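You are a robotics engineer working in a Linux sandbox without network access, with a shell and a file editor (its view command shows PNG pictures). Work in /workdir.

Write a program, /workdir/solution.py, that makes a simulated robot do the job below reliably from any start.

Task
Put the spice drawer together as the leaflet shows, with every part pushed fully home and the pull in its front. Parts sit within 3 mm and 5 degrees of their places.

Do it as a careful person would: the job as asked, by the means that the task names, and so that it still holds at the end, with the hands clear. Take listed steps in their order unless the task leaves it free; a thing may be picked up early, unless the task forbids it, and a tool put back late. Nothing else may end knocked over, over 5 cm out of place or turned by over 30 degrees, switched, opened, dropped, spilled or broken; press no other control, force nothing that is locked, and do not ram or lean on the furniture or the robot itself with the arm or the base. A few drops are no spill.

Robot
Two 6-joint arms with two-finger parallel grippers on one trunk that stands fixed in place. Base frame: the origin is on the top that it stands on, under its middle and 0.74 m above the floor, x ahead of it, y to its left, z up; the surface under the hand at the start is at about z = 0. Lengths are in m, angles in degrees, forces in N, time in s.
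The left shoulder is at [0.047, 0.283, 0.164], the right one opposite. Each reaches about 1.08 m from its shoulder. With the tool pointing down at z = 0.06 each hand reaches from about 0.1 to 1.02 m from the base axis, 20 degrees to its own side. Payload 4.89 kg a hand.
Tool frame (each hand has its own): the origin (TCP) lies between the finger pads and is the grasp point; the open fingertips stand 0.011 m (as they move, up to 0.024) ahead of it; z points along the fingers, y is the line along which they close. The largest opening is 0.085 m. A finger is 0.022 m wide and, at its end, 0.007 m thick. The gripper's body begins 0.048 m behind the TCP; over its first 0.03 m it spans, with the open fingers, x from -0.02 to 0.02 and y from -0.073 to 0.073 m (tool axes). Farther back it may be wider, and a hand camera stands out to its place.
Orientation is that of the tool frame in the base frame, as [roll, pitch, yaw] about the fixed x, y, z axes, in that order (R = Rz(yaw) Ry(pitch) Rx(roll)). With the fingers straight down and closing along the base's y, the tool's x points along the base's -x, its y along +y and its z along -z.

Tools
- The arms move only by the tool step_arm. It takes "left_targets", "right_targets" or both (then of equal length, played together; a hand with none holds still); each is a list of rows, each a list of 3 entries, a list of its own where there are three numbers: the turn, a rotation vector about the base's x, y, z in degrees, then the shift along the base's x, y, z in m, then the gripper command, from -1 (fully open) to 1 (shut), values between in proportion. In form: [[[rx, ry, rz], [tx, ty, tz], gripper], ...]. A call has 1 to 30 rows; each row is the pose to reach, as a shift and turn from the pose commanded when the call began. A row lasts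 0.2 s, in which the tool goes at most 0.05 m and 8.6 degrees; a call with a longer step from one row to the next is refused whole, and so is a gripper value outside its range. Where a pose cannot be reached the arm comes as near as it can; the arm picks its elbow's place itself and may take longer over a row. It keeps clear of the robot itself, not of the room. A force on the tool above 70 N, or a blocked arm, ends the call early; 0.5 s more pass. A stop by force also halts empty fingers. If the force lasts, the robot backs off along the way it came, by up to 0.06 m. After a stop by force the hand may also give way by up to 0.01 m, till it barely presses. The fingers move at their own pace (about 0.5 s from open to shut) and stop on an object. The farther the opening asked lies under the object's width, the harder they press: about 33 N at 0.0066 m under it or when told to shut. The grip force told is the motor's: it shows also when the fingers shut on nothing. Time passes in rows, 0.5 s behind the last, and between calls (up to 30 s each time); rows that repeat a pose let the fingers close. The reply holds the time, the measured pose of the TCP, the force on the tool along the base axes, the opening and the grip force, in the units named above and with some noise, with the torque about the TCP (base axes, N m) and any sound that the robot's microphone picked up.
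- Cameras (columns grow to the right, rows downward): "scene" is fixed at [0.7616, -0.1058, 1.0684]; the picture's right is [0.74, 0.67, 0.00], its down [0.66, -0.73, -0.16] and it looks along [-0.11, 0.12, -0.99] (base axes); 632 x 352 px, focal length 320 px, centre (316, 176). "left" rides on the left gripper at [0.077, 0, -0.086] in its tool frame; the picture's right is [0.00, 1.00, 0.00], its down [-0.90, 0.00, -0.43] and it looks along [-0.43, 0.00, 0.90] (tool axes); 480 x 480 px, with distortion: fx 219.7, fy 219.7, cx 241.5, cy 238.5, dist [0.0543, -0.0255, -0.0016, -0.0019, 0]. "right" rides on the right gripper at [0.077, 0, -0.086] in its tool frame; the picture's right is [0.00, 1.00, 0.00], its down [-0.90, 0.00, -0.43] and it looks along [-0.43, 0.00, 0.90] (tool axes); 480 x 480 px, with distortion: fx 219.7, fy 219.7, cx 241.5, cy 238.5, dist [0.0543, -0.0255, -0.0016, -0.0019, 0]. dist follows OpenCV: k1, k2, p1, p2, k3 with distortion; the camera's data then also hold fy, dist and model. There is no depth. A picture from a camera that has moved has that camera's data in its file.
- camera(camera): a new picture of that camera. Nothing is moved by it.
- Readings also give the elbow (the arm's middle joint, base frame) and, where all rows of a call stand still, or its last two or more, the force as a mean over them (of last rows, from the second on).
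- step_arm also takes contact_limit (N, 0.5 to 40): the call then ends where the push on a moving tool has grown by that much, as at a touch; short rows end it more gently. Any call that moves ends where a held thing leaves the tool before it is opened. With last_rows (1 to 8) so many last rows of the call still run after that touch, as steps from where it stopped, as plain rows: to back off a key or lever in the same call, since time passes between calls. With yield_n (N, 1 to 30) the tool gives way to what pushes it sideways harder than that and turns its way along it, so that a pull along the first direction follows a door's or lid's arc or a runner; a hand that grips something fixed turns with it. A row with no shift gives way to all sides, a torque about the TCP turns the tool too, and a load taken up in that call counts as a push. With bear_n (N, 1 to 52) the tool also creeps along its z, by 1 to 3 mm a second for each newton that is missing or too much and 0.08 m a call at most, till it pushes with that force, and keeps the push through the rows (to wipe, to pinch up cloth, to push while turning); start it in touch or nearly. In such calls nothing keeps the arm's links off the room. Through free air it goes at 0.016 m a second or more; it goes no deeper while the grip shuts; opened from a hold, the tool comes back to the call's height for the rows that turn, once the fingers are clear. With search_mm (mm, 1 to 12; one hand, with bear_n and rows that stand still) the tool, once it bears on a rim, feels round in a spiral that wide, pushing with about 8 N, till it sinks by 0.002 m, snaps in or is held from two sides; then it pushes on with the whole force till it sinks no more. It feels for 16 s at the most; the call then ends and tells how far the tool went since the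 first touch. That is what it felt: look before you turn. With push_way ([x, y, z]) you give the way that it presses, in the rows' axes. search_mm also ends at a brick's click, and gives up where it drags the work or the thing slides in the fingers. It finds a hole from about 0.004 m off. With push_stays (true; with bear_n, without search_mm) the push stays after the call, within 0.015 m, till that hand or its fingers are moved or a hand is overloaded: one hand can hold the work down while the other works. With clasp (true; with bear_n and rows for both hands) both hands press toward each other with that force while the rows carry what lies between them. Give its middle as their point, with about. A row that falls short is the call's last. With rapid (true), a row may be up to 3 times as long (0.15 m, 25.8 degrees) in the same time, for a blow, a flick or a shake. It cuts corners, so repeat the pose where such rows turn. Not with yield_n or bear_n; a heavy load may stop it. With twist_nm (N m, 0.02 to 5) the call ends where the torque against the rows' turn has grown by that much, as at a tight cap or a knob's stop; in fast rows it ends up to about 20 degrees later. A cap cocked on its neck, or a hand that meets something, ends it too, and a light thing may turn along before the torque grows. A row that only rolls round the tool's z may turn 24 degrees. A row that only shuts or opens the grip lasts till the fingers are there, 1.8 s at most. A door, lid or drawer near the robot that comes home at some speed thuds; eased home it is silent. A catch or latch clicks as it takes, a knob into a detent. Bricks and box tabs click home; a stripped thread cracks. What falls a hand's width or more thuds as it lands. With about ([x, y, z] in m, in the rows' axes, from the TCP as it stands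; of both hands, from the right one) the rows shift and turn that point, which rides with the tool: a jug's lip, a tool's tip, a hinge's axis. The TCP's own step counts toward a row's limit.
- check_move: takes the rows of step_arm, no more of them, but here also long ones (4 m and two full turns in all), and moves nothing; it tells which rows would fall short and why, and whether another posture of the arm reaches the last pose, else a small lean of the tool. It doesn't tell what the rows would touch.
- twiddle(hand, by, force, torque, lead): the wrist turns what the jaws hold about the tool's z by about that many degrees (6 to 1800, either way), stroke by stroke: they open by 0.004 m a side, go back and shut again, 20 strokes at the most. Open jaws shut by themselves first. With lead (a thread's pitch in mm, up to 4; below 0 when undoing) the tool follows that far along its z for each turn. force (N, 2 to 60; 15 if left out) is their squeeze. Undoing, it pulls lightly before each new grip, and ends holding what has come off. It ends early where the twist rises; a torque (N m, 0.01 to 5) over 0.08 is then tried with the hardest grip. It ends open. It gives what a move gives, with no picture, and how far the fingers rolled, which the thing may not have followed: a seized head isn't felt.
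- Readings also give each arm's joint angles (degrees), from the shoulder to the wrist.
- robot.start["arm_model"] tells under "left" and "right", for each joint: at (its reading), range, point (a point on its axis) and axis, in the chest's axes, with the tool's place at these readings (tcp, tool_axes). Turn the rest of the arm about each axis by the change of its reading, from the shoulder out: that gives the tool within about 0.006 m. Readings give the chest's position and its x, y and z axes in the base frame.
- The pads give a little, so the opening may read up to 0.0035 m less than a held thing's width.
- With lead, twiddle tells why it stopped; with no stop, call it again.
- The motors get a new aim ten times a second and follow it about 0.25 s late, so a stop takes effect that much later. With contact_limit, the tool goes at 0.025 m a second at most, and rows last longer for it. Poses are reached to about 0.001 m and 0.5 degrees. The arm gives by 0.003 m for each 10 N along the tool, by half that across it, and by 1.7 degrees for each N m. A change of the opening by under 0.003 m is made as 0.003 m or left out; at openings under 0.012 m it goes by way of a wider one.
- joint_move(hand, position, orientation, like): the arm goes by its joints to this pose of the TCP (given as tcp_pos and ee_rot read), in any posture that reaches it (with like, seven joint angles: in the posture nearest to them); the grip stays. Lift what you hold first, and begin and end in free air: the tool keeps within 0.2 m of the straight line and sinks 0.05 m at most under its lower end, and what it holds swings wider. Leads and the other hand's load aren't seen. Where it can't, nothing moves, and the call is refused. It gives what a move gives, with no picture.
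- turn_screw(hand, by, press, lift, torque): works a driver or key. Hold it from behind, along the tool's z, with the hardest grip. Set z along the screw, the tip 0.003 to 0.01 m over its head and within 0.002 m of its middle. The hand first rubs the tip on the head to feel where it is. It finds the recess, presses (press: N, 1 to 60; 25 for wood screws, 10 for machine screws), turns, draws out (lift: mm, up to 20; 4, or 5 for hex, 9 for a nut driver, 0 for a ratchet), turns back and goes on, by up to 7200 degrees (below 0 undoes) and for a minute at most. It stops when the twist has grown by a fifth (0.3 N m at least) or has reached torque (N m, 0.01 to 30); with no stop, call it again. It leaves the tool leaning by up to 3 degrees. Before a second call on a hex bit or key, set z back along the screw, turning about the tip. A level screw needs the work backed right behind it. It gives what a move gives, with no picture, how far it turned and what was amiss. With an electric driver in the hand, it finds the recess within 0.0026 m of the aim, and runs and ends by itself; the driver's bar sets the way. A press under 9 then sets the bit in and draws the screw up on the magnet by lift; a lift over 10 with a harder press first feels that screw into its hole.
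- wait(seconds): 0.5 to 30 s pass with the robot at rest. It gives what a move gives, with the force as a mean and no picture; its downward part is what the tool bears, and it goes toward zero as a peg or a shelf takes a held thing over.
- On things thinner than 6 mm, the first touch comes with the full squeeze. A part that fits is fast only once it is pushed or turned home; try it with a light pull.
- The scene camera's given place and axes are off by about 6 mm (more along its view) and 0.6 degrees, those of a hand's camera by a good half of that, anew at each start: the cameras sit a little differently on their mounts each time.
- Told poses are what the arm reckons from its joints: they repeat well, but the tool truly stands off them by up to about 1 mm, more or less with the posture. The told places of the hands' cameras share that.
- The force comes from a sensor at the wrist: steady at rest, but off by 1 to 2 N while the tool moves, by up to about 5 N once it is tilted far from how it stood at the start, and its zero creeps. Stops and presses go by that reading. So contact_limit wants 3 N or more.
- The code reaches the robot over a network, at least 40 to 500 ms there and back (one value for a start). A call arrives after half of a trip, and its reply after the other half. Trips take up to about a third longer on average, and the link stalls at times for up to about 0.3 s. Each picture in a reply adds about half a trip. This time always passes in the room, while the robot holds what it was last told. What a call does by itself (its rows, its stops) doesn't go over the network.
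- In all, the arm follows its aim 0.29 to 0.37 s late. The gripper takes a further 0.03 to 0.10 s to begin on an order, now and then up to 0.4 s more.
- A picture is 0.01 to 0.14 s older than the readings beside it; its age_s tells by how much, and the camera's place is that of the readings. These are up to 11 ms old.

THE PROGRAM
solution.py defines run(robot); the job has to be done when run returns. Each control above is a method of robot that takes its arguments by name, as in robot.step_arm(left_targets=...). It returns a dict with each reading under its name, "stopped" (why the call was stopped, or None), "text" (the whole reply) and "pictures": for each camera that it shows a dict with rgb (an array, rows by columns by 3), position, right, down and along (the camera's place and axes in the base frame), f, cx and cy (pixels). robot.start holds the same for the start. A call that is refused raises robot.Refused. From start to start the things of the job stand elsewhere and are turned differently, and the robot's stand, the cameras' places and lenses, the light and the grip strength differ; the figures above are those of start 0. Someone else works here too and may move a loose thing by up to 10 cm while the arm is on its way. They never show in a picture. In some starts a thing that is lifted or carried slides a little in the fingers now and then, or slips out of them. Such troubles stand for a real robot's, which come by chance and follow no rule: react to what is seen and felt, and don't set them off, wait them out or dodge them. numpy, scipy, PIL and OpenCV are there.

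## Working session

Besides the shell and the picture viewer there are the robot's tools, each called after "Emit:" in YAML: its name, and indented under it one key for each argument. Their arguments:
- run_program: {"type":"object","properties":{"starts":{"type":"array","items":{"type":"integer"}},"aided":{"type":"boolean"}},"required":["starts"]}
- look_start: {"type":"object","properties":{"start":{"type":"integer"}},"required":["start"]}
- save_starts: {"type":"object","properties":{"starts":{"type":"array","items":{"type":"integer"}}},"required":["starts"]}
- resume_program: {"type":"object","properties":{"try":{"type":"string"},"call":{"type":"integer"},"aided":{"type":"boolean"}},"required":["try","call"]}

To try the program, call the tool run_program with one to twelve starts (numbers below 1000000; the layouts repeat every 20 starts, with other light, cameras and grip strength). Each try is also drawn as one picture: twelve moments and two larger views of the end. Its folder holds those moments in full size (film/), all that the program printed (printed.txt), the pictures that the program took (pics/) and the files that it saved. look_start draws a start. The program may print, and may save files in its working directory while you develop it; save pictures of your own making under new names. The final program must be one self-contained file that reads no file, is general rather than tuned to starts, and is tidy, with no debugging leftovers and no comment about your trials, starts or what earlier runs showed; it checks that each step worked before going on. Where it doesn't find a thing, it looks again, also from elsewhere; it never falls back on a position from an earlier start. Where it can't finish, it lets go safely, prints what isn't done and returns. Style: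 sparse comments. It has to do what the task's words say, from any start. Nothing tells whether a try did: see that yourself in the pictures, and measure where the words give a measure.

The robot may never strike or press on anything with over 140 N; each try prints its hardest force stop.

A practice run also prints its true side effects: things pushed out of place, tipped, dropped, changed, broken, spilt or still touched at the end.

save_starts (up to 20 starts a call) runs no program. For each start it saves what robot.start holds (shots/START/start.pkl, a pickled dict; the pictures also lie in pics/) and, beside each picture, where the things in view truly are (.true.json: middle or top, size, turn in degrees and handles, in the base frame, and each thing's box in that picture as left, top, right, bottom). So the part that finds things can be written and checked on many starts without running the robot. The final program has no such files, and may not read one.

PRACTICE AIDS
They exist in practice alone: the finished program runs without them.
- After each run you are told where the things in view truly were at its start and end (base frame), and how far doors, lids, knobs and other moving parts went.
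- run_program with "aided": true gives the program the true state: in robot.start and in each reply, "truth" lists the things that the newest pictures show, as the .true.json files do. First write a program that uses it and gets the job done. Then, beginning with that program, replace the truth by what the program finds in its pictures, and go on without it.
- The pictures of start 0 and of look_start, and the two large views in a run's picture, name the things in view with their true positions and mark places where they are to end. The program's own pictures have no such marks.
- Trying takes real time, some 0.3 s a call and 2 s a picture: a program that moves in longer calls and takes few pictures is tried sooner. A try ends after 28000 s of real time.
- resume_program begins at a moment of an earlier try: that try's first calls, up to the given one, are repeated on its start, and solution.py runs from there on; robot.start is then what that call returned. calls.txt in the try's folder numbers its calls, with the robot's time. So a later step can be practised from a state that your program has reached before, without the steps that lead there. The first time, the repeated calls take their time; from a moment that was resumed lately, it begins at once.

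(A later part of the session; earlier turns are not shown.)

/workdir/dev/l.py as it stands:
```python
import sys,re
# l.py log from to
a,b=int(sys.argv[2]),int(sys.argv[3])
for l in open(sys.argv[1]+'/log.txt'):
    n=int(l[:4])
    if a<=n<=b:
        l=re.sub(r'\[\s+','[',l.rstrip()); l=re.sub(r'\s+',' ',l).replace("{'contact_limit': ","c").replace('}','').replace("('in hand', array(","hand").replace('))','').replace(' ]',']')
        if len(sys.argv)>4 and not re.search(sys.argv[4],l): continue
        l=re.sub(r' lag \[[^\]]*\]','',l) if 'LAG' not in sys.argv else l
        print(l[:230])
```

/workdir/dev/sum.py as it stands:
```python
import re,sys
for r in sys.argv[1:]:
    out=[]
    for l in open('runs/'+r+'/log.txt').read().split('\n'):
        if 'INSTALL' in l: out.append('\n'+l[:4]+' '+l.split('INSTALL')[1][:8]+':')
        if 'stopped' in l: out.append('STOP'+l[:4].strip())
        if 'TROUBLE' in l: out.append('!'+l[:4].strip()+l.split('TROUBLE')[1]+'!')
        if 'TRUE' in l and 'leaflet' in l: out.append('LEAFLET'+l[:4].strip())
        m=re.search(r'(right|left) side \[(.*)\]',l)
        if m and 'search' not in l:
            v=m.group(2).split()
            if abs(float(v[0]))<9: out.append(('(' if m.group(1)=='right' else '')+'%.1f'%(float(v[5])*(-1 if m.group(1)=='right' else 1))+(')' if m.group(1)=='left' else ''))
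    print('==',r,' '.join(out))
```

View /tmp/m.png

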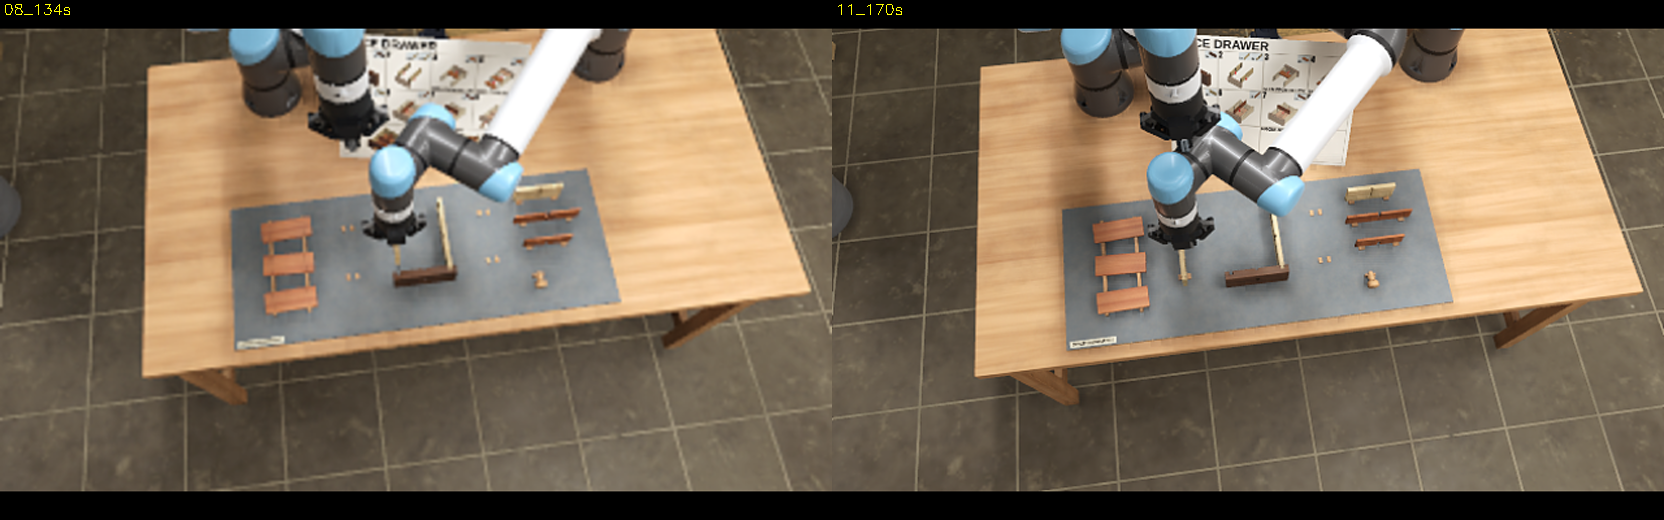

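```bash
cd /workdir; python3 dev/sum.py 033_start61 | tail -6 | cut -c1-400; python3 dev/l.py runs/033_start61 238 293 | grep -v -E 'slat \[|front \[|side \[|TRUE|  back' | sed -E 's/front 0.*third slat [0-9./]* \|//; s/the force on the tool.*//; s/at \[[^]]*\]//' | cut -c1-150
```

```text
 206  long di: (0.7 -0.4) (0.8 -0.4) (0.6 -0.2) 
 232  short d: (0.6 -0.1) STOP247 (0.6 -0.2) STOP253 (0.6 -0.2) STOP259 (1.0 -0.3) STOP268 (1.0 0.0) STOP277 (1.3 -0.2) STOP286 (1.4 -0.3) !293 the short divider does not go in! 
 293  short d: STOP301 (1.4 -0.5) (1.4 -0.4) STOP345 (1.4 -0.4) STOP351 (1.5 -0.4) STOP357 (1.7 -0.7) STOP366 (1.7 -0.6) STOP375 (1.7 -0.6) STOP384 (1.6 -0.5) !391 the short divider does not go in! 
 391  short d: STOP399 (1.6 -0.7) (1.6 -0.6) (1.6 -0.5) STOP448 (1.6 -0.5) (1.5 -0.5) 
 460  pull 0: (1.5 -0.7) (1.5 -0.6) STOP479 (1.1 -0.1) (0.9 0.1) 
 492  finish : (0.9 -0.1) (0.9 0.1) (0.0 0.0)
 238 452 l 1  F [-0.3 0.9 -0.7] M [-0.12 -0.04 0.01] w 6.0
 239 453 l 2  F [-0.9 0.8 -1.3] M [-0.11 -0.13 -0.02] w 6.0 part [28.62 290.88 5.53 -0.21 0.16 177.16]
 240 459 l 27  F [-0.3 1. -0.4] M [-0.15 -0.06 0.] w 6.0 part [-0.08 -0.01 72.69 -0.2 -0.04 0.36]
 241 463 r 15  F [1.1 0.7 0.6] M [-0.18 0.13 0.09] w 0.0
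 243 463 look 42  back 0.91/117 | long divider 0.93/347 | short divider 0.78/266
 243 463 back [0.09 1.8 -0.01 -0.03 -0.06 -0.04]
 243 463 long divider [0.59 -0.17 0.06 -0.07 -0.1 -0.53]
 243 463 short divider hand[-0.9 , -0.1 , -0.51, -0.05, 0.46, 0.08]
 244 467 l 10 c5  F [-0.6 1.2 -0.7] M [-0.15 -0.1 0.01] w 6.0 part [-0.08 0.33 43.2 -0.3 0.23 0.24]
 245 469 l 5 c5  F [-0.5 0.6 -0.6] M [-0.09 -0.12 -0.01] w 6.0 part [0.02 0.23 38.4 -0.3 0.23 0.24]
 246 471 l 7 c5  F [-0.8 1.2 -0.4] M [-0.2 -0.1 0.] w 6.0 part [0.07 0.34 20.4 -0.3 0.23 0.24]
 247 472 l 5 c5  F [-0.2 1.5 -0.8] M [-0.19 -0.05 -0.01] w 6.0 part [-0.02 0.5 17.66 -0.2 0.23 0.24] stopped in row 4 (left hand): 
 248 474 l 3  F [-0.6 1.1 -1.1] M [-0.16 -0.08 -0.04] w 6.0 part [0.07 0.64 25. -0.3 0.23 0.24]
 251 475 look 43  back 0.95/87 | long divider 0.83/212 | short divider 0.82/180
 251 475 back [0.17 2. 0. -0.01 -0.07 0.12]
 251 475 long divider [0.76 -0.12 0.07 -0.1 -0.17 -0.63]
 251 475 short divider hand[-0.77, -0.08, -0.62, 0. , 0.53, -0.03]
 252 478 l 5 c5  F [-0.5 -0.2 -1.6] M [0.01 -0.05 -0.01] w 6.0 part [-0.13 0.7 19.57 -0.6 0.1 0.35]
 253 479 l 5 c5  F [-0.6 1. -0.7] M [-0.15 -0.06 -0.01] w 6.0 part [-0.29 0.41 17.67 -0.6 -0. 0.35] stopped in row 3 (left hand): 
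 254 480 l 3  F [-0.2 1. -0.6] M [-0.16 -0.04 -0.03] w 6.0 part [-0.24 0.8 25.07 -0.6 0.1 0.35]
 257 481 look 44  back 0.95/88 | long divider 0.87/208 | short divider 0.82/186
 257 481 back [0.18 2.02 -0. -0.02 -0.08 0.27]
 257 481 long divider [0.7 -0.15 0.07 -0.11 -0.13 -0.63]
 257 481 short divider hand[-0.7 , -0.08, -0.7 , 0.01, 0.58, -0.02]
 258 485 l 6 c5  F [-0.3 0.9 -1.2] M [-0.15 -0.03 0.] w 6.0 part [0.22 0.29 19.88 0.63 -0.25 0.35]
 259 486 l 5 c5  F [-0.6 1.3 -0.4] M [-0.17 -0.1 0.01] w 6.0 part [0.34 0.64 17.94 0.73 -0.25 0.35] stopped in row 3 (left hand): 
 260 489 l 10  F [-0.8 1. 4.6] M [-0.2 0.02 -0.02] w 6.0 part [0.59 0.32 17.92 0.53 -0.36 0.35]
 261 491 l 8  F [-3. 0.6 4.7] M [-0.19 0.06 -0.04] w 6.0 part [1.08 -0.01 17.92 0.53 -0.26 0.25]
 262 493 l 9  F [2.3 1.4 4.6] M [-0.13 0.09 0.] w 6.0 part [0.03 0.05 17.81 0.53 -0.46 0.35]
 263 495 l 3  F [-0.2 0.7 -0.7] M [-0.09 -0.02 -0.01] w 6.0 part [-0.39 0.22 22.87 0.63 -0.25 0.35]
 266 495 look 45  back 0.84/87 | long divider 0.83/185 | short divider 0.82/181
 266 495 back [-0.11 2.78 -0.02 -0.02 -0.08 0.21]
 266 495 long divider [1.25 0.11 0.04 -0.12 -0.14 -0.97]
 266 495 short divider hand[-0.67, -0.06, -0.72, -0. , 0.6 , -0.01]
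 267 499 l 5 c5  F [0.4 1.3 -1.] M [-0.2 0.06 -0.01] w 6.0 part [-0.27 0.72 19.82 0.49 0.14 -0.01]
 268 500 l 5 c5  F [-0.7 1.2 0.] M [-0.14 -0.1 0.] w 6.0 part [-0.26 0.83 17.82 0.49 0.14 -0.01] stopped in row 3 (left hand): 
 269 503 l 10  F [-1.4 0.9 4.7] M [-0.18 -0.07 -0.01] w 6.0 part [-0.11 0.61 17.7 0.29 0.04 -0.01]
 270 505 l 8  F [-0.7 1.3 4.5] M [-0.13 0.06 -0.04] w 6.0 part [0.47 0.33 17.76 0.39 0.04 -0.01]
 271 508 l 9  F [-0.4 1.4 4.] M [-0.21 -0.02 -0.02] w 6.0 part [-0.76 0.64 17.8 0.29 0.14 -0.01]
 272 509 l 3  F [-1. 1.1 -1.7] M [-0.15 -0.13 -0.03] w 6.0 part [-1.18 0.77 22.62 0.49 0.14 -0.01]
 275 510 look 46  back 0.92/84 | long divider 0.86/199 | short divider 0.80/165
 275 510 back [-0.38 2.74 -0.03 -0.01 -0.08 -0.03]
 275 510 long divider [1.15 0.33 0.05 -0.12 -0.12 -0.96]
 275 510 short divider hand[-0.68, -0.03, -0.68, -0. , 0.62, -0.02]
 276 513 l 5 c5  F [0.2 0.7 -0.9] M [-0.07 -0.03 -0.05] w 6.0 part [-0.34 0.53 19.57 0.14 0.55 0.38]
 277 514 l 5 c5  F [0. 0.4 -0.6] M [-0.05 0.02 -0.02] w 6.0 part [-0.52 0.84 17.97 0.14 0.55 0.38] stopped in row 3 (left hand): 
 278 517 l 10  F [-1.4 0.5 4.1] M [-0.18 -0.06 -0.04] w 6.0 part [-0.32 0.42 17.85 -0.06 0.45 0.28]
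 279 519 l 8  F [-1.4 0.9 4.6] M [-0.11 0. -0.06] w 6.0 part [0.26 0.14 17.71 0.04 0.45 0.28]
 280 521 l 9  F [1.5 2. 4.1] M [-0.2 -0.05 -0.02] w 6.0 part [-0.5 0.89 17.71 0.04 0.35 0.38]
 281 523 l 3  F [-0.1 1.3 -0.9] M [-0.18 -0.01 -0.03] w 6.0 part [-1.23 0.78 22.57 0.14 0.55 0.38]
 284 524 look 47  back 0.87/89 | long divider 0.89/213 | short divider 0.84/178
 284 524 back [-0.29 3.58 -0.02 -0.03 -0.05 0.07]
 284 524 long divider [1.58 0.42 0.06 -0.07 -0.13 -1.26]
 284 524 short divider hand[-0.63, -0.03, -0.79, -0.05, 0.63, 0.02]
 285 527 l 5 c5  F [-0.6 0.3 -0.6] M [-0.05 -0.08 0.01] w 6.0 part [-0.85 0.97 19.8 0.11 -0.15 -0.06]
 286 528 l 5 c5  F [-0.8 1.3 0.3] M [-0.16 -0.13 0.] w 6.0 part [-0.63 1.16 17.8 0.11 -0.15 -0.06] stopped in row 3 (left hand): 
 287 531 l 10  F [-2.1 0.4 3.5] M [-0.15 -0.15 0.01] w 6.0 part [-0.35 0.83 17.68 -0.09 -0.15 -0.06]
 288 533 l 8  F [-2. 0.6 3.6] M [-0.14 -0.14 -0.02] w 6.0 part [0.18 0.39 17.58 -0.09 -0.15 -0.16]
 289 536 l 9  F [1.2 0.9 3.4] M [-0.18 -0.16 0.01] w 6.0 part [-0.64 0.86 17.48 -0.09 -0.35 -0.05]
 290 537 l 3  F [-1.2 0.6 -1.6] M [-0.12 -0.05 -0.04] w 6.0 part [-1.9 1.23 22.6 0.11 -0.05 -0.06]
 293 538 look 48  back 0.90/87 | long divider 0.80/189 | short divider 0.78/173
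 293 538 back [-0.34 3.72 -0. -0.01 -0.07 0.01]
 293 538 long divider [1.74 0.18 0.06 -0.11 -0.14 -1.36]
 293 538 short divider hand[-0.66, -0.02, -0.69, -0.07, 0.66, -0.01]
 293 538 TROUBLE the short divider does not go in
 293 538 SAVED s293
 293 538 INSTALL short divider 1
```

```bash
cd /workdir && wc -l src/*.py dev/*.py && cat src/a_geom.py src/b_kit.py
```

```text
   133 src/a_geom.py
    48 src/b_kit.py
   219 src/c1_vision.py
   164 src/c2_search.py
   214 src/d_arm.py
   220 src/e_scene.py
   147 src/f_handle.py
   297 src/g_job.py
    31 dev/dbg.py
   102 dev/dims.py
    11 dev/e1.py
    43 dev/e2.py
    47 dev/e3.py
    19 dev/e4.py
   160 dev/e5.py
    11 dev/e6.py
     9 dev/e7.py
     5 dev/e8.py
     8 dev/e9.py
    73 dev/hooks.py
    10 dev/l.py
    42 dev/lib.py
    15 dev/mont.py
     7 dev/o1.py
    15 dev/off.py
    37 dev/ortho.py
    11 dev/raw.py
    13 dev/sum.py
    13 dev/survey_only.py
     7 dev/t_board.py
    23 dev/t_cal.py
    27 dev/t_cal2.py
    14 dev/t_choice.py
    24 dev/t_flip.py
    13 dev/t_flip2.py
    18 dev/t_held.py
    12 dev/t_lay.py
     7 dev/t_leaf.py
    11 dev/t_leaf2.py
    12 dev/t_leaf3.py
    11 dev/t_leaf4.py
    13 dev/t_leaf5.py
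    17 dev/t_look.py
    17 dev/t_mouth.py
    15 dev/t_pads.py
     6 dev/t_post.py
    20 dev/t_res.py
     7 dev/t_s2.py
    15 dev/t_s3.py
    19 dev/t_sidey.py
    15 dev/t_slat.py
    36 dev/t_strain.py
    12 dev/t_strain2.py
    21 dev/t_survey.py
  2516 total
"""Assembles the spice drawer kit with two arms. Lengths are in mm, angles in degrees, forces in N."""
from functools import cache, cached_property
from itertools import product

import cv2
import numpy as np
from scipy.spatial import ConvexHull, cKDTree
from scipy.spatial.distance import cdist
from scipy.spatial.transform import Rotation


# ---------------------------------------------------------------- poses

def pose(shift=(0, 0, 0), turn=(0, 0, 0)):
    """A pose from a shift and a rotation vector, or a stack of poses from arrays of them."""
    R = Rotation.from_rotvec(np.radians(turn)).as_matrix()
    T = np.tile(np.eye(4), R.shape[:-2] + (1, 1))
    T[..., :3, :3], T[..., :3, 3] = R, shift
    return T


def at(x=0.0, y=0.0, z=0.0, yaw=0.0):
    return pose((x, y, z), (0, 0, yaw))


def inv(T):
    out = np.eye(4)
    out[:3, :3] = T[:3, :3].T
    out[:3, 3] = -T[:3, :3].T @ T[:3, 3]
    return out


def apply(T, points):
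    shift = T[:3, 3] if T.ndim == 2 else T[:, None, :3, 3]
    return np.asarray(points, float) @ np.swapaxes(T[..., :3, :3], -1, -2) + shift


def turn_of(T):
    return Rotation.from_matrix(T[:3, :3]).as_rotvec(degrees=True)


def yaw_of(T):
    return np.degrees(np.arctan2(T[1, 0], T[0, 0]))


def wrap(angle):
    return (angle + 180) % 360 - 180


def norm(v):
    return np.linalg.norm(v, axis=-1)


# ---------------------------------------------------------------- shapes

def box(x, y, z):
    return np.array([(a, b, c) for a in x for b in y for c in z], float)


def upright(outline, z):
    return np.array([(a, b, c) for a, b in outline for c in z], float)


def lathe(profile, sides=24):
    angles = np.arange(sides) * 2 * np.pi / sides
    return np.array([(x, r * np.cos(a), r * np.sin(a)) for x, r in profile for a in angles])


def hull_planes(points):
    hull = ConvexHull(points)
    _, first, face = np.unique(np.round(hull.equations, 4) + 0.0, axis=0, return_index=True, return_inverse=True)
    return hull, hull.equations[first], face.ravel()


class Shape:
    """A union of convex solids, with points sampled along its outer edges."""

    def __init__(self, solids, spacing=2.0):
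        self.solids = solids
        self.corners = np.vstack(solids)
        self.low, self.high = self.corners.min(0), self.corners.max(0)
        self.middle = (self.low + self.high) / 2
        hulls = [hull_planes(s) for s in solids]
        self.planes = [h[1] for h in hulls]
        points, ways, faces = [], [], []
        for k, (hull, planes, face) in enumerate(hulls):
            for i, triangle in enumerate(hull.simplices):
                for corner, j in enumerate(hull.neighbors[i]):
                    if face[i] >= face[j]:
                        continue
                    a, b = solids[k][np.delete(triangle, corner)]
                    n = max(1, round(norm(b - a) / spacing))
                    t = (np.arange(n) + 0.5) / n
                    p = a + t[:, None] * (b - a)
                    free = np.ones(n, bool)
                    for m, other in enumerate(self.planes):
                        if m != k:
                            free &= (p @ other[:, :3].T + other[:, 3]).max(1) > 0.02
                    points += list(p[free])
                    ways += [(b - a) / norm(b - a)] * free.sum()
                    faces += [(planes[face[i], :3], planes[face[j], :3])] * free.sum()
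        self.points, self.ways, self.faces = np.array(points), np.array(ways), np.array(faces)
        self.sharp = (self.faces[:, 0] * self.faces[:, 1]).sum(1) < 0.5

    def holds(self, points, depth=0.0):
        return np.any([(points @ planes[:, :3].T + planes[:, 3]).max(1) < -depth for planes in self.planes], axis=0)

    def resting(self, turn):
        """The pose, turned so, that rests on z = 0 with its middle over the origin."""
        T = pose(turn=turn)
        T[:3, 3] = -np.r_[apply(T, self.middle)[:2], apply(T, self.corners)[:, 2].min()]
        return T

    def outline(self, T):
        """Edge samples that bound the shape at this pose as seen from above, their directions, and their height."""
        up = self.faces @ T[2, :3] > 0.05
        i = np.nonzero((up[:, 0] != up[:, 1]) & ~self.hides(1e5 * T[2, :3], self.points))[0]
        points = apply(T, self.points[i])
        height = np.median(points[:, 2])
        level = np.abs(points[:, 2] - height) < 6
        return points[level], self.ways[i[level]] @ T[:3, :3].T, height

    def hides(self, eye, points, margin=0.0):
        """Which of the points are hidden from the eye; both are in the shape's frame."""
        hidden = np.zeros(len(points), bool)
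        for planes in self.planes:
            start = points @ planes[:, :3].T + planes[:, 3] + 0.03 - margin
            rate = (eye - points) @ planes[:, :3].T
            t = -start / np.where(np.abs(rate) < 1e-9, 1e-9, rate)
            enter = np.where(rate < 0, t, 0).max(1)
            leave = np.where(rate > -1e-9, t, 1).min(1)
            hidden |= (enter < leave) & (leave < 1)
        return hidden


# ---------------------------------------------------------------- the kit

# Parts stand on z = 0 of their own frames, a side with its dovetail at the origin.
# The drawer's frame is that of its front, with x pointing out of the drawer.
BOARD_TOP, RAIL_TOP = 9.0, 18.0
SIDE_Y, SIDE_END, BACK_DADO, CROSS_DADO = 57.25, -170.0, -155.0, -77.0
SLAT_WIDTH, SLAT_Z, FLOOR_Z, HOLE_Z = 48.3, 5.2, 11.0, 32.2


def front_solids():
    solids = [box((-0.7, 9), (-70, 70), (0, 58)), box((-5.1, -0.7), (-3.4, 3.4), (0, 58)),
              box((-9, -5.1), (-3.4, 3.4), (0, 10.5))]
    for s in (1, -1):
        inner = [(-9, s * (SIDE_Y - 3.4)), (-0.7, s * (SIDE_Y - 5.05))]
        outer = [(-9, s * (SIDE_Y + 3.4)), (-0.7, s * (SIDE_Y + 5.05))]
        solids += [upright(inner + [(-9, s * 3.4), (-0.7, s * 3.4)], (0, 58)),
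                   upright(outer + [(-9, s * 70), (-0.7, s * 70)], (0, 58)), upright(inner + outer, (0, 5))]
    return solids


def side_solids(s):
    solids = [box((SIDE_END, -4.4), (0, 5), (0, 52)), upright([(-4.4, -3), (-4.4, 3), (4, 4.6), (4, -4.6)], (5.4, 52))]
    rear = [((SIDE_END, BACK_DADO - 5.4), -5), ((BACK_DADO - 5.4, BACK_DADO + 5.4), -1)]
    upper = [((BACK_DADO + 5.4, CROSS_DADO - 3.4), -5), ((CROSS_DADO - 3.4, CROSS_DADO + 3.4), -2), ((CROSS_DADO + 3.4, -4.4), -5)]
    solids += [box(x, (y, 0), (11.6, 52)) for x, y in rear + upper]
    solids += [box(x, (y, 0), (0, 5)) for x, y in rear + [((BACK_DADO + 5.4, -4.4), -5)]]
    return [p * (1, s, 1) for p in solids]


def notched_solids(half_thick, half_length, height, middle_x, middle_z):
    x = (-half_thick, half_thick)
    return [box(x, (-half_length, -3.45), (0, height)), box(x, (3.45, half_length), (0, height)),
            box(middle_x, (-3.45, 3.45), middle_z)]


BOARD = Shape([box((-170, 170), (-430, 430), (0, BOARD_TOP))], spacing=5.0)
LEAFLET = Shape([np.array([(x, y, z) for x, z in ((96, 2), (-44, 264), (-45, 263)) for y in (-210, 210)], float)], spacing=8.0)
EASEL = np.array([(96 - 141 * z / 264, y, z) for y, z in product(np.linspace(-210, 210, 43), np.linspace(0, 264, 31))])
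FRONT = Shape(front_solids())
SIDES = {s: Shape(side_solids(s)) for s in (1, -1)}
BACK = Shape(notched_solids(4.9, 55.7, 51.6, (-4.9, 1), (0, 51.6)))
LONG = Shape(notched_solids(2.9, 76, 35.7, (-2.9, 2.9), (0, 18)))
SHORT = Shape(notched_solids(2.9, 54.6, 35.7, (-2.9, 2.9), (18, 35.7)))
SLAT = Shape([np.vstack([box((-24.1, 24.1), (-56.3, 56.3), (1, 4.9)), box((-22.7, 22.7), (-56.3, 56.3), (0.1, 5.8))])])
PULL = Shape([lathe([(-19, 4.2), (-18, 5), (-7, 5)]), lathe([(-7, 8.5), (-5, 8.5), (-1, 5.6)]), lathe([(-1, 5.6), (3, 6.6)]),
              lathe([(3, 6.6), (6.8, 13), (15.2, 13), (19, 9.3)])], spacing=1.0)
```

```bash
cd /workdir && cat src/d_arm.py
```

```text
# ---------------------------------------------------------------- arms

DOWN = pose(turn=(0, 180, 0))
CLEAR_Z = 150.0


class Trouble(Exception):
    """A step did not work out."""


def hand(x=0.0, y=0.0, z=0.0, heading=0.0, lean=0.0):
    """A tool pose with the fingers down, the camera behind it as seen along the heading."""
    return at(x, y, z, heading) @ pose(turn=(lean, 0, 0)) @ DOWN


def from_angles(position, angles):
    T = pose(position)
    T[:3, :3] = Rotation.from_euler("xyz", angles, degrees=True).as_matrix()
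    return T


def angles_of(T):
    return Rotation.from_matrix(T[:3, :3]).as_euler("xyz", degrees=True)


def snap(T):
    """The arm takes its aims in whole millimetres and half degrees."""
    return from_angles(np.round(T[:3, 3]), np.round(2 * angles_of(T)) / 2)


def distance(A, B):
    return norm(A[:3, 3] - B[:3, 3]) + norm(turn_of(A @ inv(B)))


def between(A, B, pace, swing):
    shift, turn = B[:3, 3] - A[:3, 3], turn_of(B @ inv(A))
    n = max(1, int(np.ceil(max(norm(shift) / pace, norm(turn) / swing) - 1e-6)))
    shares = np.arange(1, n + 1)[:, None] / n
    return list(pose(A[:3, 3] + shares * shift, shares * turn) @ pose(turn=turn_of(A)))


class Arm:
    def __init__(self, rig, name):
        self.rig, self.name = rig, name
        self.side = 1 if name == "left" else -1
        self.command = -1.0
        self.aim = self.pose
        self.adrift = False
        self.held, self.held_width = None, 0.0
        self.foot = 1000 * (np.array(rig.state["arm_model"][name]["point"][0]) + rig.state["chest position"])
        self.error = np.eye(4)
        self.centre = 0.0
        self.told_mount = inv(self.pose) @ camera_pose(rig.state["pictures"][name])
        self.mount = Link(self.told_mount)

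    def read(self, key):
        return self.rig.state[f"{self.name}_{key}"]

    @property
    def pose(self):
        return from_angles(1000 * np.array(self.read("tcp_pos")), self.read("ee_rot"))

    @property
    def width(self):
        return 1000 * self.read("gripper_width")

    @property
    def force(self):
        return np.array(self.read("contact_force"))

    @property
    def torque(self):
        return np.array(self.read("wrist_torque"))

    @property
    def other(self):
        return self.rig.arms[self.side > 0]

    def azimuth(self, wrist):
        way = wrist[:2] - self.foot[:2]
        return np.degrees(np.arctan2(way[1], way[0]) + self.side * np.arcsin(min(134 / norm(way), 1)))

    def posture(self, T):
        """At this tool pose: how far the arm is stretched, how far its last joint is turned, and its links as capsules."""
        wrist = apply(T, (0, 0, -242))
        ahead, across, up = at(yaw=self.azimuth(wrist))[:3, :3].T
        out, back = self.side * across, np.cross(across, T[:3, 2])
        back /= norm(back)
        shoulder, knuckle = self.foot - 138 * out, wrist + 100 * back
        stretch = norm(knuckle - shoulder)
        lift = np.arctan2((knuckle - shoulder) @ ahead, knuckle[2] - shoulder[2])
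        lift -= np.arccos(np.clip((425 ** 2 + stretch ** 2 - 392 ** 2) / (2 * 425 * stretch), -1, 1))
        elbow = shoulder + 425 * (np.sin(lift) * ahead + np.cos(lift) * up)
        links = [(shoulder + 100 * out, shoulder - 20 * out, 60), (shoulder, elbow, 50), (elbow + 131 * out, knuckle + 127 * out, 40),
                 (knuckle + 140 * out, knuckle, 40), (knuckle + 22 * back, wrist, 40), (wrist, apply(T, (0, 0, -70)), 40),
                 (*apply(T, [(0, 0, -110), (75, 0, -110)]), 30)]
        return stretch, np.degrees(np.arctan2(back @ T[:3, 1], back @ T[:3, 0])), links

    def twist(self, T):
        return self.posture(T)[1]

    def strain(self, T, obstacle, beside=None):
        """How much of a safe distance the arm lacks at T, to the obstacle's points and to the other arm at the pose beside it.

        It is very large where the arm can't get to T from above."""
        lacks = [0.0]
        for stretch, twist, links in map(self.posture, (self.above(T), T)):
            if not 170 < stretch < 805 or abs(twist) > 168 or T[2, 2] > -0.55:
                return 500.0
            lacks += [radius + 9 - obstacle.query(np.linspace(a, b, 40))[0].min() for a, b, radius in links]
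        if beside is not None:
            for (a, b, r), (c, d, s) in product(links[2:], self.other.posture(beside)[2][2:]):
                lacks.append(2 * (r + s + 30 - cdist(np.linspace(a, b, 20), np.linspace(c, d, 20)).min()))
        return max(lacks)

    def play(self, poses, **options):
        """Runs the poses as rows; tells why they were stopped, if they were."""
        base = self.aim
        rows = [[turn_of(T @ inv(base)).tolist(), ((T[:3, 3] - base[:3, 3]) / 1000).tolist(), self.command] for T in poses]
        self.rig.state = self.rig.robot.step_arm(**{self.name + "_targets": rows}, **options)
        stopped, fell_short = self.rig.state["stopped"], "out of reach" in self.rig.state["text"]
        self.aim = poses[-1]
        if stopped or fell_short:
            path = [T for a, b in zip([base] + poses, poses) for T in between(a, b, 0.2, 0.2)]
            self.aim = min(path, key=lambda T: distance(T, self.pose))
            self.other.aim = self.other.pose
            self.adrift = self.other.adrift = True
        if distance(self.aim, self.pose) > (2.2 if stopped or fell_short else 15) and (stopped or norm(self.force) < 10):
            self.aim = self.pose
        for arm in self.rig.arms:
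            if arm.held and arm.width < 0.5 * arm.held_width:
                arm.held.known = False
                raise Trouble(f"the {arm.let_go().name} slipped out of the fingers")
        if fell_short:
            raise Trouble(f"the {self.name} arm can't reach where it should")
        return stopped

    def go(self, *targets, pace=40.0, rest=0, **options):
        stops = [self.aim] + [snap(T) for T in targets]
        poses = [T for a, b in zip(stops, stops[1:]) for T in between(a, b, pace, 8.0)] + stops[-1:] * rest
        for k in range(0, len(poses), 30):
            stopped = self.play(poses[k:k + 30], **options)
            if stopped:
                return stopped

    def shift(self, shift, **options):
        return self.go(pose(shift) @ self.aim, **options)

    def above(self, T):
        rise = max(CLEAR_Z - T[2, 3], 0)
        drawn_back = T @ at(z=rise / min(T[2, 2], -0.5))
        return drawn_back if self.posture(drawn_back)[0] < 790 else at(z=rise) @ T

    def reset_aim(self):
        """After a stop the robot's aim is only roughly known; a move by the joints sets it anew."""
        T = snap(self.pose)
        self.rig.state = self.rig.robot.joint_move(hand=self.name, position=(T[:3, 3] / 1000).tolist(),
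                                                   orientation=angles_of(T).tolist(), like=self.read("joint angles"))
        self.aim, self.adrift = T, False

    def travel(self, T, opening=None, rest=3):
        """Backs off clear of the work, goes across, turning the way that the wrist allows, and comes in to T."""
        up, over = self.above(self.aim), self.above(T)
        stops = [up, over, T] if distance(self.aim, T) > 12 else [T]
        if abs(self.twist(up) - self.twist(over)) > 110:
            middle = (up[:3, 3] + over[:3, 3]) / 2
            stops.insert(1, hand(*middle, (self.twist(up) + self.twist(over)) / 2 + self.azimuth(middle)))
        if self.adrift or opening is not None and self.aim[2, 3] < 90:
            self.go(up)
            stops = stops if stops[0] is up else [over, T]
        if self.adrift:
            self.reset_aim()
        if opening is not None:
            self.command = 1 - 2 * opening / 85
        if self.go(*stops, rest=rest) or distance(self.pose, T) > 6:
            raise Trouble(f"the {self.name} hand did not get where it should")

    def set_opening(self, width):
        self.command = 1 - 2 * width / 85
        self.play([self.aim])

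    def grip(self, part, width):
        self.set_opening(0)
        if abs(self.width - width) > 3.5:
            self.set_opening(min(self.width + 16, 85))
            raise Trouble(f"the fingers did not close on the {part.name}")
        self.held, self.held_width = part, width
        part.attach(self)

    def let_go(self):
        part, self.held = self.held, None
        part.attach(None)
        return part


class Rig:
    def __init__(self, robot):
        self.robot, self.state = robot, robot.start
        self.arms = [Arm(self, "left"), Arm(self, "right")]

    def views(self, *cameras, pictures=None):
        """Views from the given hands' cameras; None stands for the scene camera."""
        tools = {arm: Link(arm.pose, arm.pose) for arm in self.arms}
        hands = {arm: hand_shape(round(arm.width)) for arm in self.arms}
        views = []
        for arm in cameras:
            name = arm.name if arm else "scene"
            picture = (pictures or self.robot.camera(camera=name)["pictures"])[name]
            if arm:
                tools[arm].T = tools[arm].anchor = camera_pose(picture) @ inv(arm.told_mount)
            views.append(View(picture, arm, tools, hands))
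        return views
```

```bash
cd /workdir && cat src/e_scene.py
```

```text
# ---------------------------------------------------------------- keeping track of the parts

SEATED = (0.5, 0.8, 0.1, 0.2, 0.1, 0.8)


def recognised(met, parts, least):
    share, count = np.array([met[part] for part in parts]).T
    return count.sum() > 25 and share @ count / count.sum() > least and (share[count > 60] > least - 0.2).all()


def midway(a, b):
    """The level frame between two points whose y points to the first."""
    return at(*(a + b) / 2, np.degrees(np.arctan2(*(a - b)[1::-1])) - 90)


def ways_to_lie(shape):
    if shape in (SLAT, PULL):
        turns = [(0, 0, 0)] + [(0, -18, 0), (0, 90, 0)] * (shape is PULL)
    else:
        turns = np.outer((0, 90, -90, 45, -45), np.eye(3)[(shape.high - shape.low).argmax()])
    return [shape.resting(turn) for turn in turns]


class Bench:
    """Where the board, the leaflet and the parts are, and the looking that finds it out."""

    def __init__(self, robot):
        self.rig = Rig(robot)
        self.arms = self.rig.arms
        self.board, self.leaflet = Part("board", BOARD), Part("leaflet", LEAFLET)
        self.front = Part("front", FRONT, 18)
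        self.sides = {s: Part(f"{name} side", SIDES[s], 10, at(-5, s * SIDE_Y)) for s, name in ((1, "right"), (-1, "left"))}
        self.slats = [Part(f"{name} slat", SLAT, 48, at(-9 - (k + 0.5) * SLAT_WIDTH, 0, SLAT_Z))
                      for k, name in enumerate(("first", "second", "third"))]
        self.back = Part("back", BACK, 10, at(BACK_DADO - 5))
        self.long = Part("long divider", LONG, 6, at(CROSS_DADO - 5, 0, FLOOR_Z, 90))
        self.short = Part("short divider", SHORT, 6, at(CROSS_DADO - 5, 0, FLOOR_Z))
        self.pull = Part("pull", PULL, 26, at(16, 0, HOLE_Z))
        self.parts = [self.front, *self.sides.values(), *self.slats, self.back, self.long, self.short, self.pull]
        self.easel = None

    @property
    def known(self):
        return [part for part in self.parts if part.known]

    @property
    def loose(self):
        """The parts outside the drawer, and its front, the largest first."""
        return sorted((part for part in self.parts if part.parent is None), key=lambda part: -norm(part.shape.high - part.shape.low))

    @property
    def drawer(self):
        return [self.front] + [part for part in self.parts if part.parent is self.front]

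    def across(self, x, z):
        """The frame midway between like points of the two sides."""
        return midway(*(apply(side.pose(), (x, 0, z)) for side in self.sides.values()))

    def spread(self, x):
        """How far each side stands out from its place, this far behind the front."""
        return {s: s * apply(side.T, (x, 0, 0))[1] - SIDE_Y for s, side in self.sides.items()}

    def place_of(self, part):
        """Where a part between the sides belongs as these stand now."""
        if part is self.long:
            return midway(apply(self.back.pose(), (1, 0, FLOOR_Z)), apply(self.front.T, (-5.1, 0, FLOOR_Z)))
        return self.across(part.home[0, 3] + 5, part.home[2, 3])

    def is_home(self, part, tolerance):
        off = inv(part.home) @ part.T
        askew = np.degrees(np.arccos(min(off[0, 0], 1))) if part is self.pull else norm(turn_of(off))
        miss = apply(off, part.shape.middle) - part.shape.middle
        return abs(miss[2]) < 1.5 and norm(miss) < tolerance and askew < 4.5

    def park(self, arm):
        if arm.aim[2, 3] < 470:
            arm.travel(hand(520, 220 * arm.side, 480), rest=0)

    def easiest(self, arm, poses, beside=None):
        """The first of the poses that keeps the arm clear of the leaflet and the other arm, else the one that comes nearest to it."""
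        return min(poses, key=lambda T: arm.strain(T, self.easel, beside))

    def watch(self, arm, x, y, aside, z, lean):
        """Takes a hand where its camera sees the work, leaning in from its own side."""
        poses = [self.front.T @ hand(x - 25 * k, y + (aside + 10 * k) * arm.side, z + 15 * k, 0, -lean * arm.side) for k in range(7)]
        arm.travel(self.easiest(arm, poses, arm.other.pose), 0)

    def calibrate(self):
        """Finds where each hand's camera sits from how it sees the finger pads."""
        for arm in self.arms:
            pads = Part("pads", pads_shape(arm.width))
            pads.parent = arm
            bare = View(self.rig.state["pictures"][arm.name], arm, {arm: Link(arm.pose)}, {})
            scan([bare], [pads], [pads], arm.mount, (12, 12, 12, 0, 0, 0), (3, 1), blur=4)

    def find_leaflet(self, papers, span, step):
        scan(papers, [self.leaflet], [self.leaflet], self.leaflet, span, step, blur=5)
        self.easel = cKDTree(apply(self.leaflet.T, EASEL))

    def survey(self, attempt):
        """Finds the board, the leaflet and the parts, and with them how the hands' cameras are turned."""
        for arm in self.arms:
            arm.travel(hand(520 + 20 * attempt, 220 * arm.side, 480, (15 * attempt - 135) * arm.side))
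        views = self.rig.views(*self.arms)
        papers = [View(paper_only(view.picture), view.arm, view.tools, view.hands) for view in views]
        place = candidates(views, [], BOARD, np.eye(4), np.array([200, -400]), np.array([900, 400]), 8.0, 1)[0]
        self.board.T = place @ at(yaw=180 * (place[0, 0] < 0))
        self.leaflet.T = self.board.T @ at(-340)
        self.find_leaflet(papers, (84, 204, 0, 0, 0, 28), (12, 4))

        views += self.tour(0)
        scan(views, [self.board], [self.board], self.board, (15, 15, 0, 0, 0, 3), (3, 1), blur=4)
        free = {self.board: (5, 5, 0.3, 0.05, 0.05, 1)}
        free.update({arm.mount: (2, 2, 2, 0.5, 0.5, 0.5) for arm in self.arms})
        free.update({view.tools[view.arm]: STEADY for view in views})
        met = fit(views, [self.board], [self.board], free, (6, 5, 4, 4, 2.5, 2.5, 1.5, 1.5))
        self.board.known = recognised(met, [self.board], 0.5)
        if not self.board.known:
            raise Trouble("the kit's board was not found")
        self.find_leaflet(papers, (16, 16, 0, 0, 0, 3), (4, 1))
        corners = apply(self.board.T, BOARD.corners)[:, :2]
        for part in self.loose:
            laid_out = at(z=RAIL_TOP if part.shape is SLAT else BOARD_TOP) @ part.shape.resting((0, 0, 0))
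            part.known = search(views, part, self.known, [laid_out], corners.min(0), corners.max(0)) > 0.6
        free.update({part: part.play(RESTING) for part in self.known})
        fit(views, self.known + [self.board], self.known + [self.board], free, (2.5, 1.5, 1.5))
        for part in self.known:
            part.stand = part.T

    def tour(self, x):
        """Views of the whole board from along a line on it; a hand leans where its arm would else touch the leaflet."""
        views = []
        for arm in self.arms:
            s = arm.side
            self.park(arm.other)
            for T in (hand(0, 250 * s, 175, 90 * s), hand(-10, 250 * s, 175), hand(10, 70 * s, 150, 0, -30 * s), hand(0, 130 * s, 175, -90 * s)):
                leaning = [self.board.T @ pose((x, 290 * s, 0), (lean * s, 0, 0)) @ at(y=-290 * s) @ T for lean in (0, 10, 20)]
                T = self.easiest(arm, leaning)
                if arm.strain(T, self.easel) < 12:
                    arm.travel(T)
                    views += self.rig.views(arm)
        return views

    def seek(self, wanted):
        """Looks over the board again, and searches on and around it for what is no longer where it was."""
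        views, corners = [], apply(self.board.T, BOARD.corners)[:, :2]
        for x in (0, 80, -50):
            views += self.tour(x)
            for part in self.loose:
                near = best_views(views, part.middle)
                if part.known and near:
                    scan(near, [part], self.known, part, (6, 6, 0, 0, 0, 4), (3, 2), level_frame(part))
                    part.known = trial(near, part, self.known, RESTING) > 0.55
            for part in self.loose:
                if not part.known:
                    others = [other for other in self.known if other.parent is not part]
                    rests = [at(z=z) @ rest for z in (BOARD_TOP, RAIL_TOP + 2, 0, 61) for rest in ways_to_lie(part.shape)]
                    part.known = search(views, part, others, rests, corners.min(0) - 100, corners.max(0) + 100, askew=True) > 0.55
            if wanted.known and self.front.known:
                return
        raise Trouble(f"the {wanted.name if self.front.known else 'front'} can't be found")

    def refine(self, views, wanted, reaches=(4, 3, 2, 1.5, 1.5)):
        free = {link: STEADY for link in views[0].tools.values()}
        for part in wanted:
            free[part] = part.play(RESTING if part.parent is None else SEATED if part.parent is self.front else HELD)
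        met = fit(views, wanted, self.known, free, reaches)
        for view in views:
            view.arm.error = view.tools[view.arm].T @ inv(view.arm.pose)
        return met

    def align(self, views, wanted):
        """Roughly takes out of each view how far its hand stands off its told pose."""
        for view in views:
            scan([view], wanted, self.known, view.tools[view.arm], (3, 3, 1.5, 0, 0, 0), (1.5, 1), view.arm.mount.T)

    def look_at_loose(self, arm, part):
        views = self.rig.views(arm)
        track(views, part, self.known, (15, 15, 0, 0, 0, 10), (RESTING, RESTING), level_frame(part))
        part.known = recognised(self.refine(views, [part]), [part], 0.55)
        if not part.known:
            raise Trouble(f"the {part.name} is no longer where it was")

    def track_held(self, views, part):
        track(views, part, self.known, (10, 1, 15, 0, 20, 0), (HELD, SLID), inv(part.T) @ at(z=8), at(z=10))

    def check_hold(self, met, part):
        slide = part.T @ part.grasp
        if not recognised(met, [part], 0.5):
            part.T = inv(part.grasp)
        elif abs(slide[0, 3]) < 9 and -4 < slide[2, 3] < 3 + 0.3 * part.shape.high[2] and abs(turn_of(slide)[1]) < 12:
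            return
        raise Trouble(f"the {part.name} has slid in the fingers")

    def look_at_drawer(self, new=None, span=None, hidden=False):
        """Both hands look at the drawer and at what one of them holds; tells whether a newly set part is within a span of its place."""
        views = self.rig.views(*self.arms)
        self.front.T = at(*self.front.T[:2, 3], BOARD_TOP, yaw_of(self.front.T))
        for part in self.drawer[1:]:
            place = part.home if part in self.sides.values() else part.T
            part.T = at(*place[:2, 3], part.home[2, 3], yaw_of(part.T))
        held, old = [arm.held for arm in self.arms if arm.held and not hidden], [part for part in self.drawer if part is not new]
        scan(views, old, self.known, self.front, (18, 12, 0, 0, 0, 6), (3, 1.5), at(-60 * (len(self.drawer) > 1)))
        self.align(views, old)
        self.refine(views, old, (6, 5, 4, 2.5))
        for part in old[3:9]:
            off = inv(self.place_of(part)) @ part.pose()
            part.T = inv(self.front.T) @ self.place_of(part) @ at(*np.clip(off[:2, 3], -1, 1), 0, np.clip(yaw_of(off), -0.4, 0.4))
        for part in held:
            self.track_held(views, part)
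        if new:
            track(views, new, self.known, span, (HELD, SLID), at(*new.shape.middle))
        met = self.refine(views, self.drawer + held, (3, 2, 1.5, 1.5))
        if not recognised(met, old[:3], 0.55):
            raise Trouble("the drawer is not as it was")
        for part in held:
            self.check_hold(met, part)
        return new and recognised(met, [new], 0.45)
```

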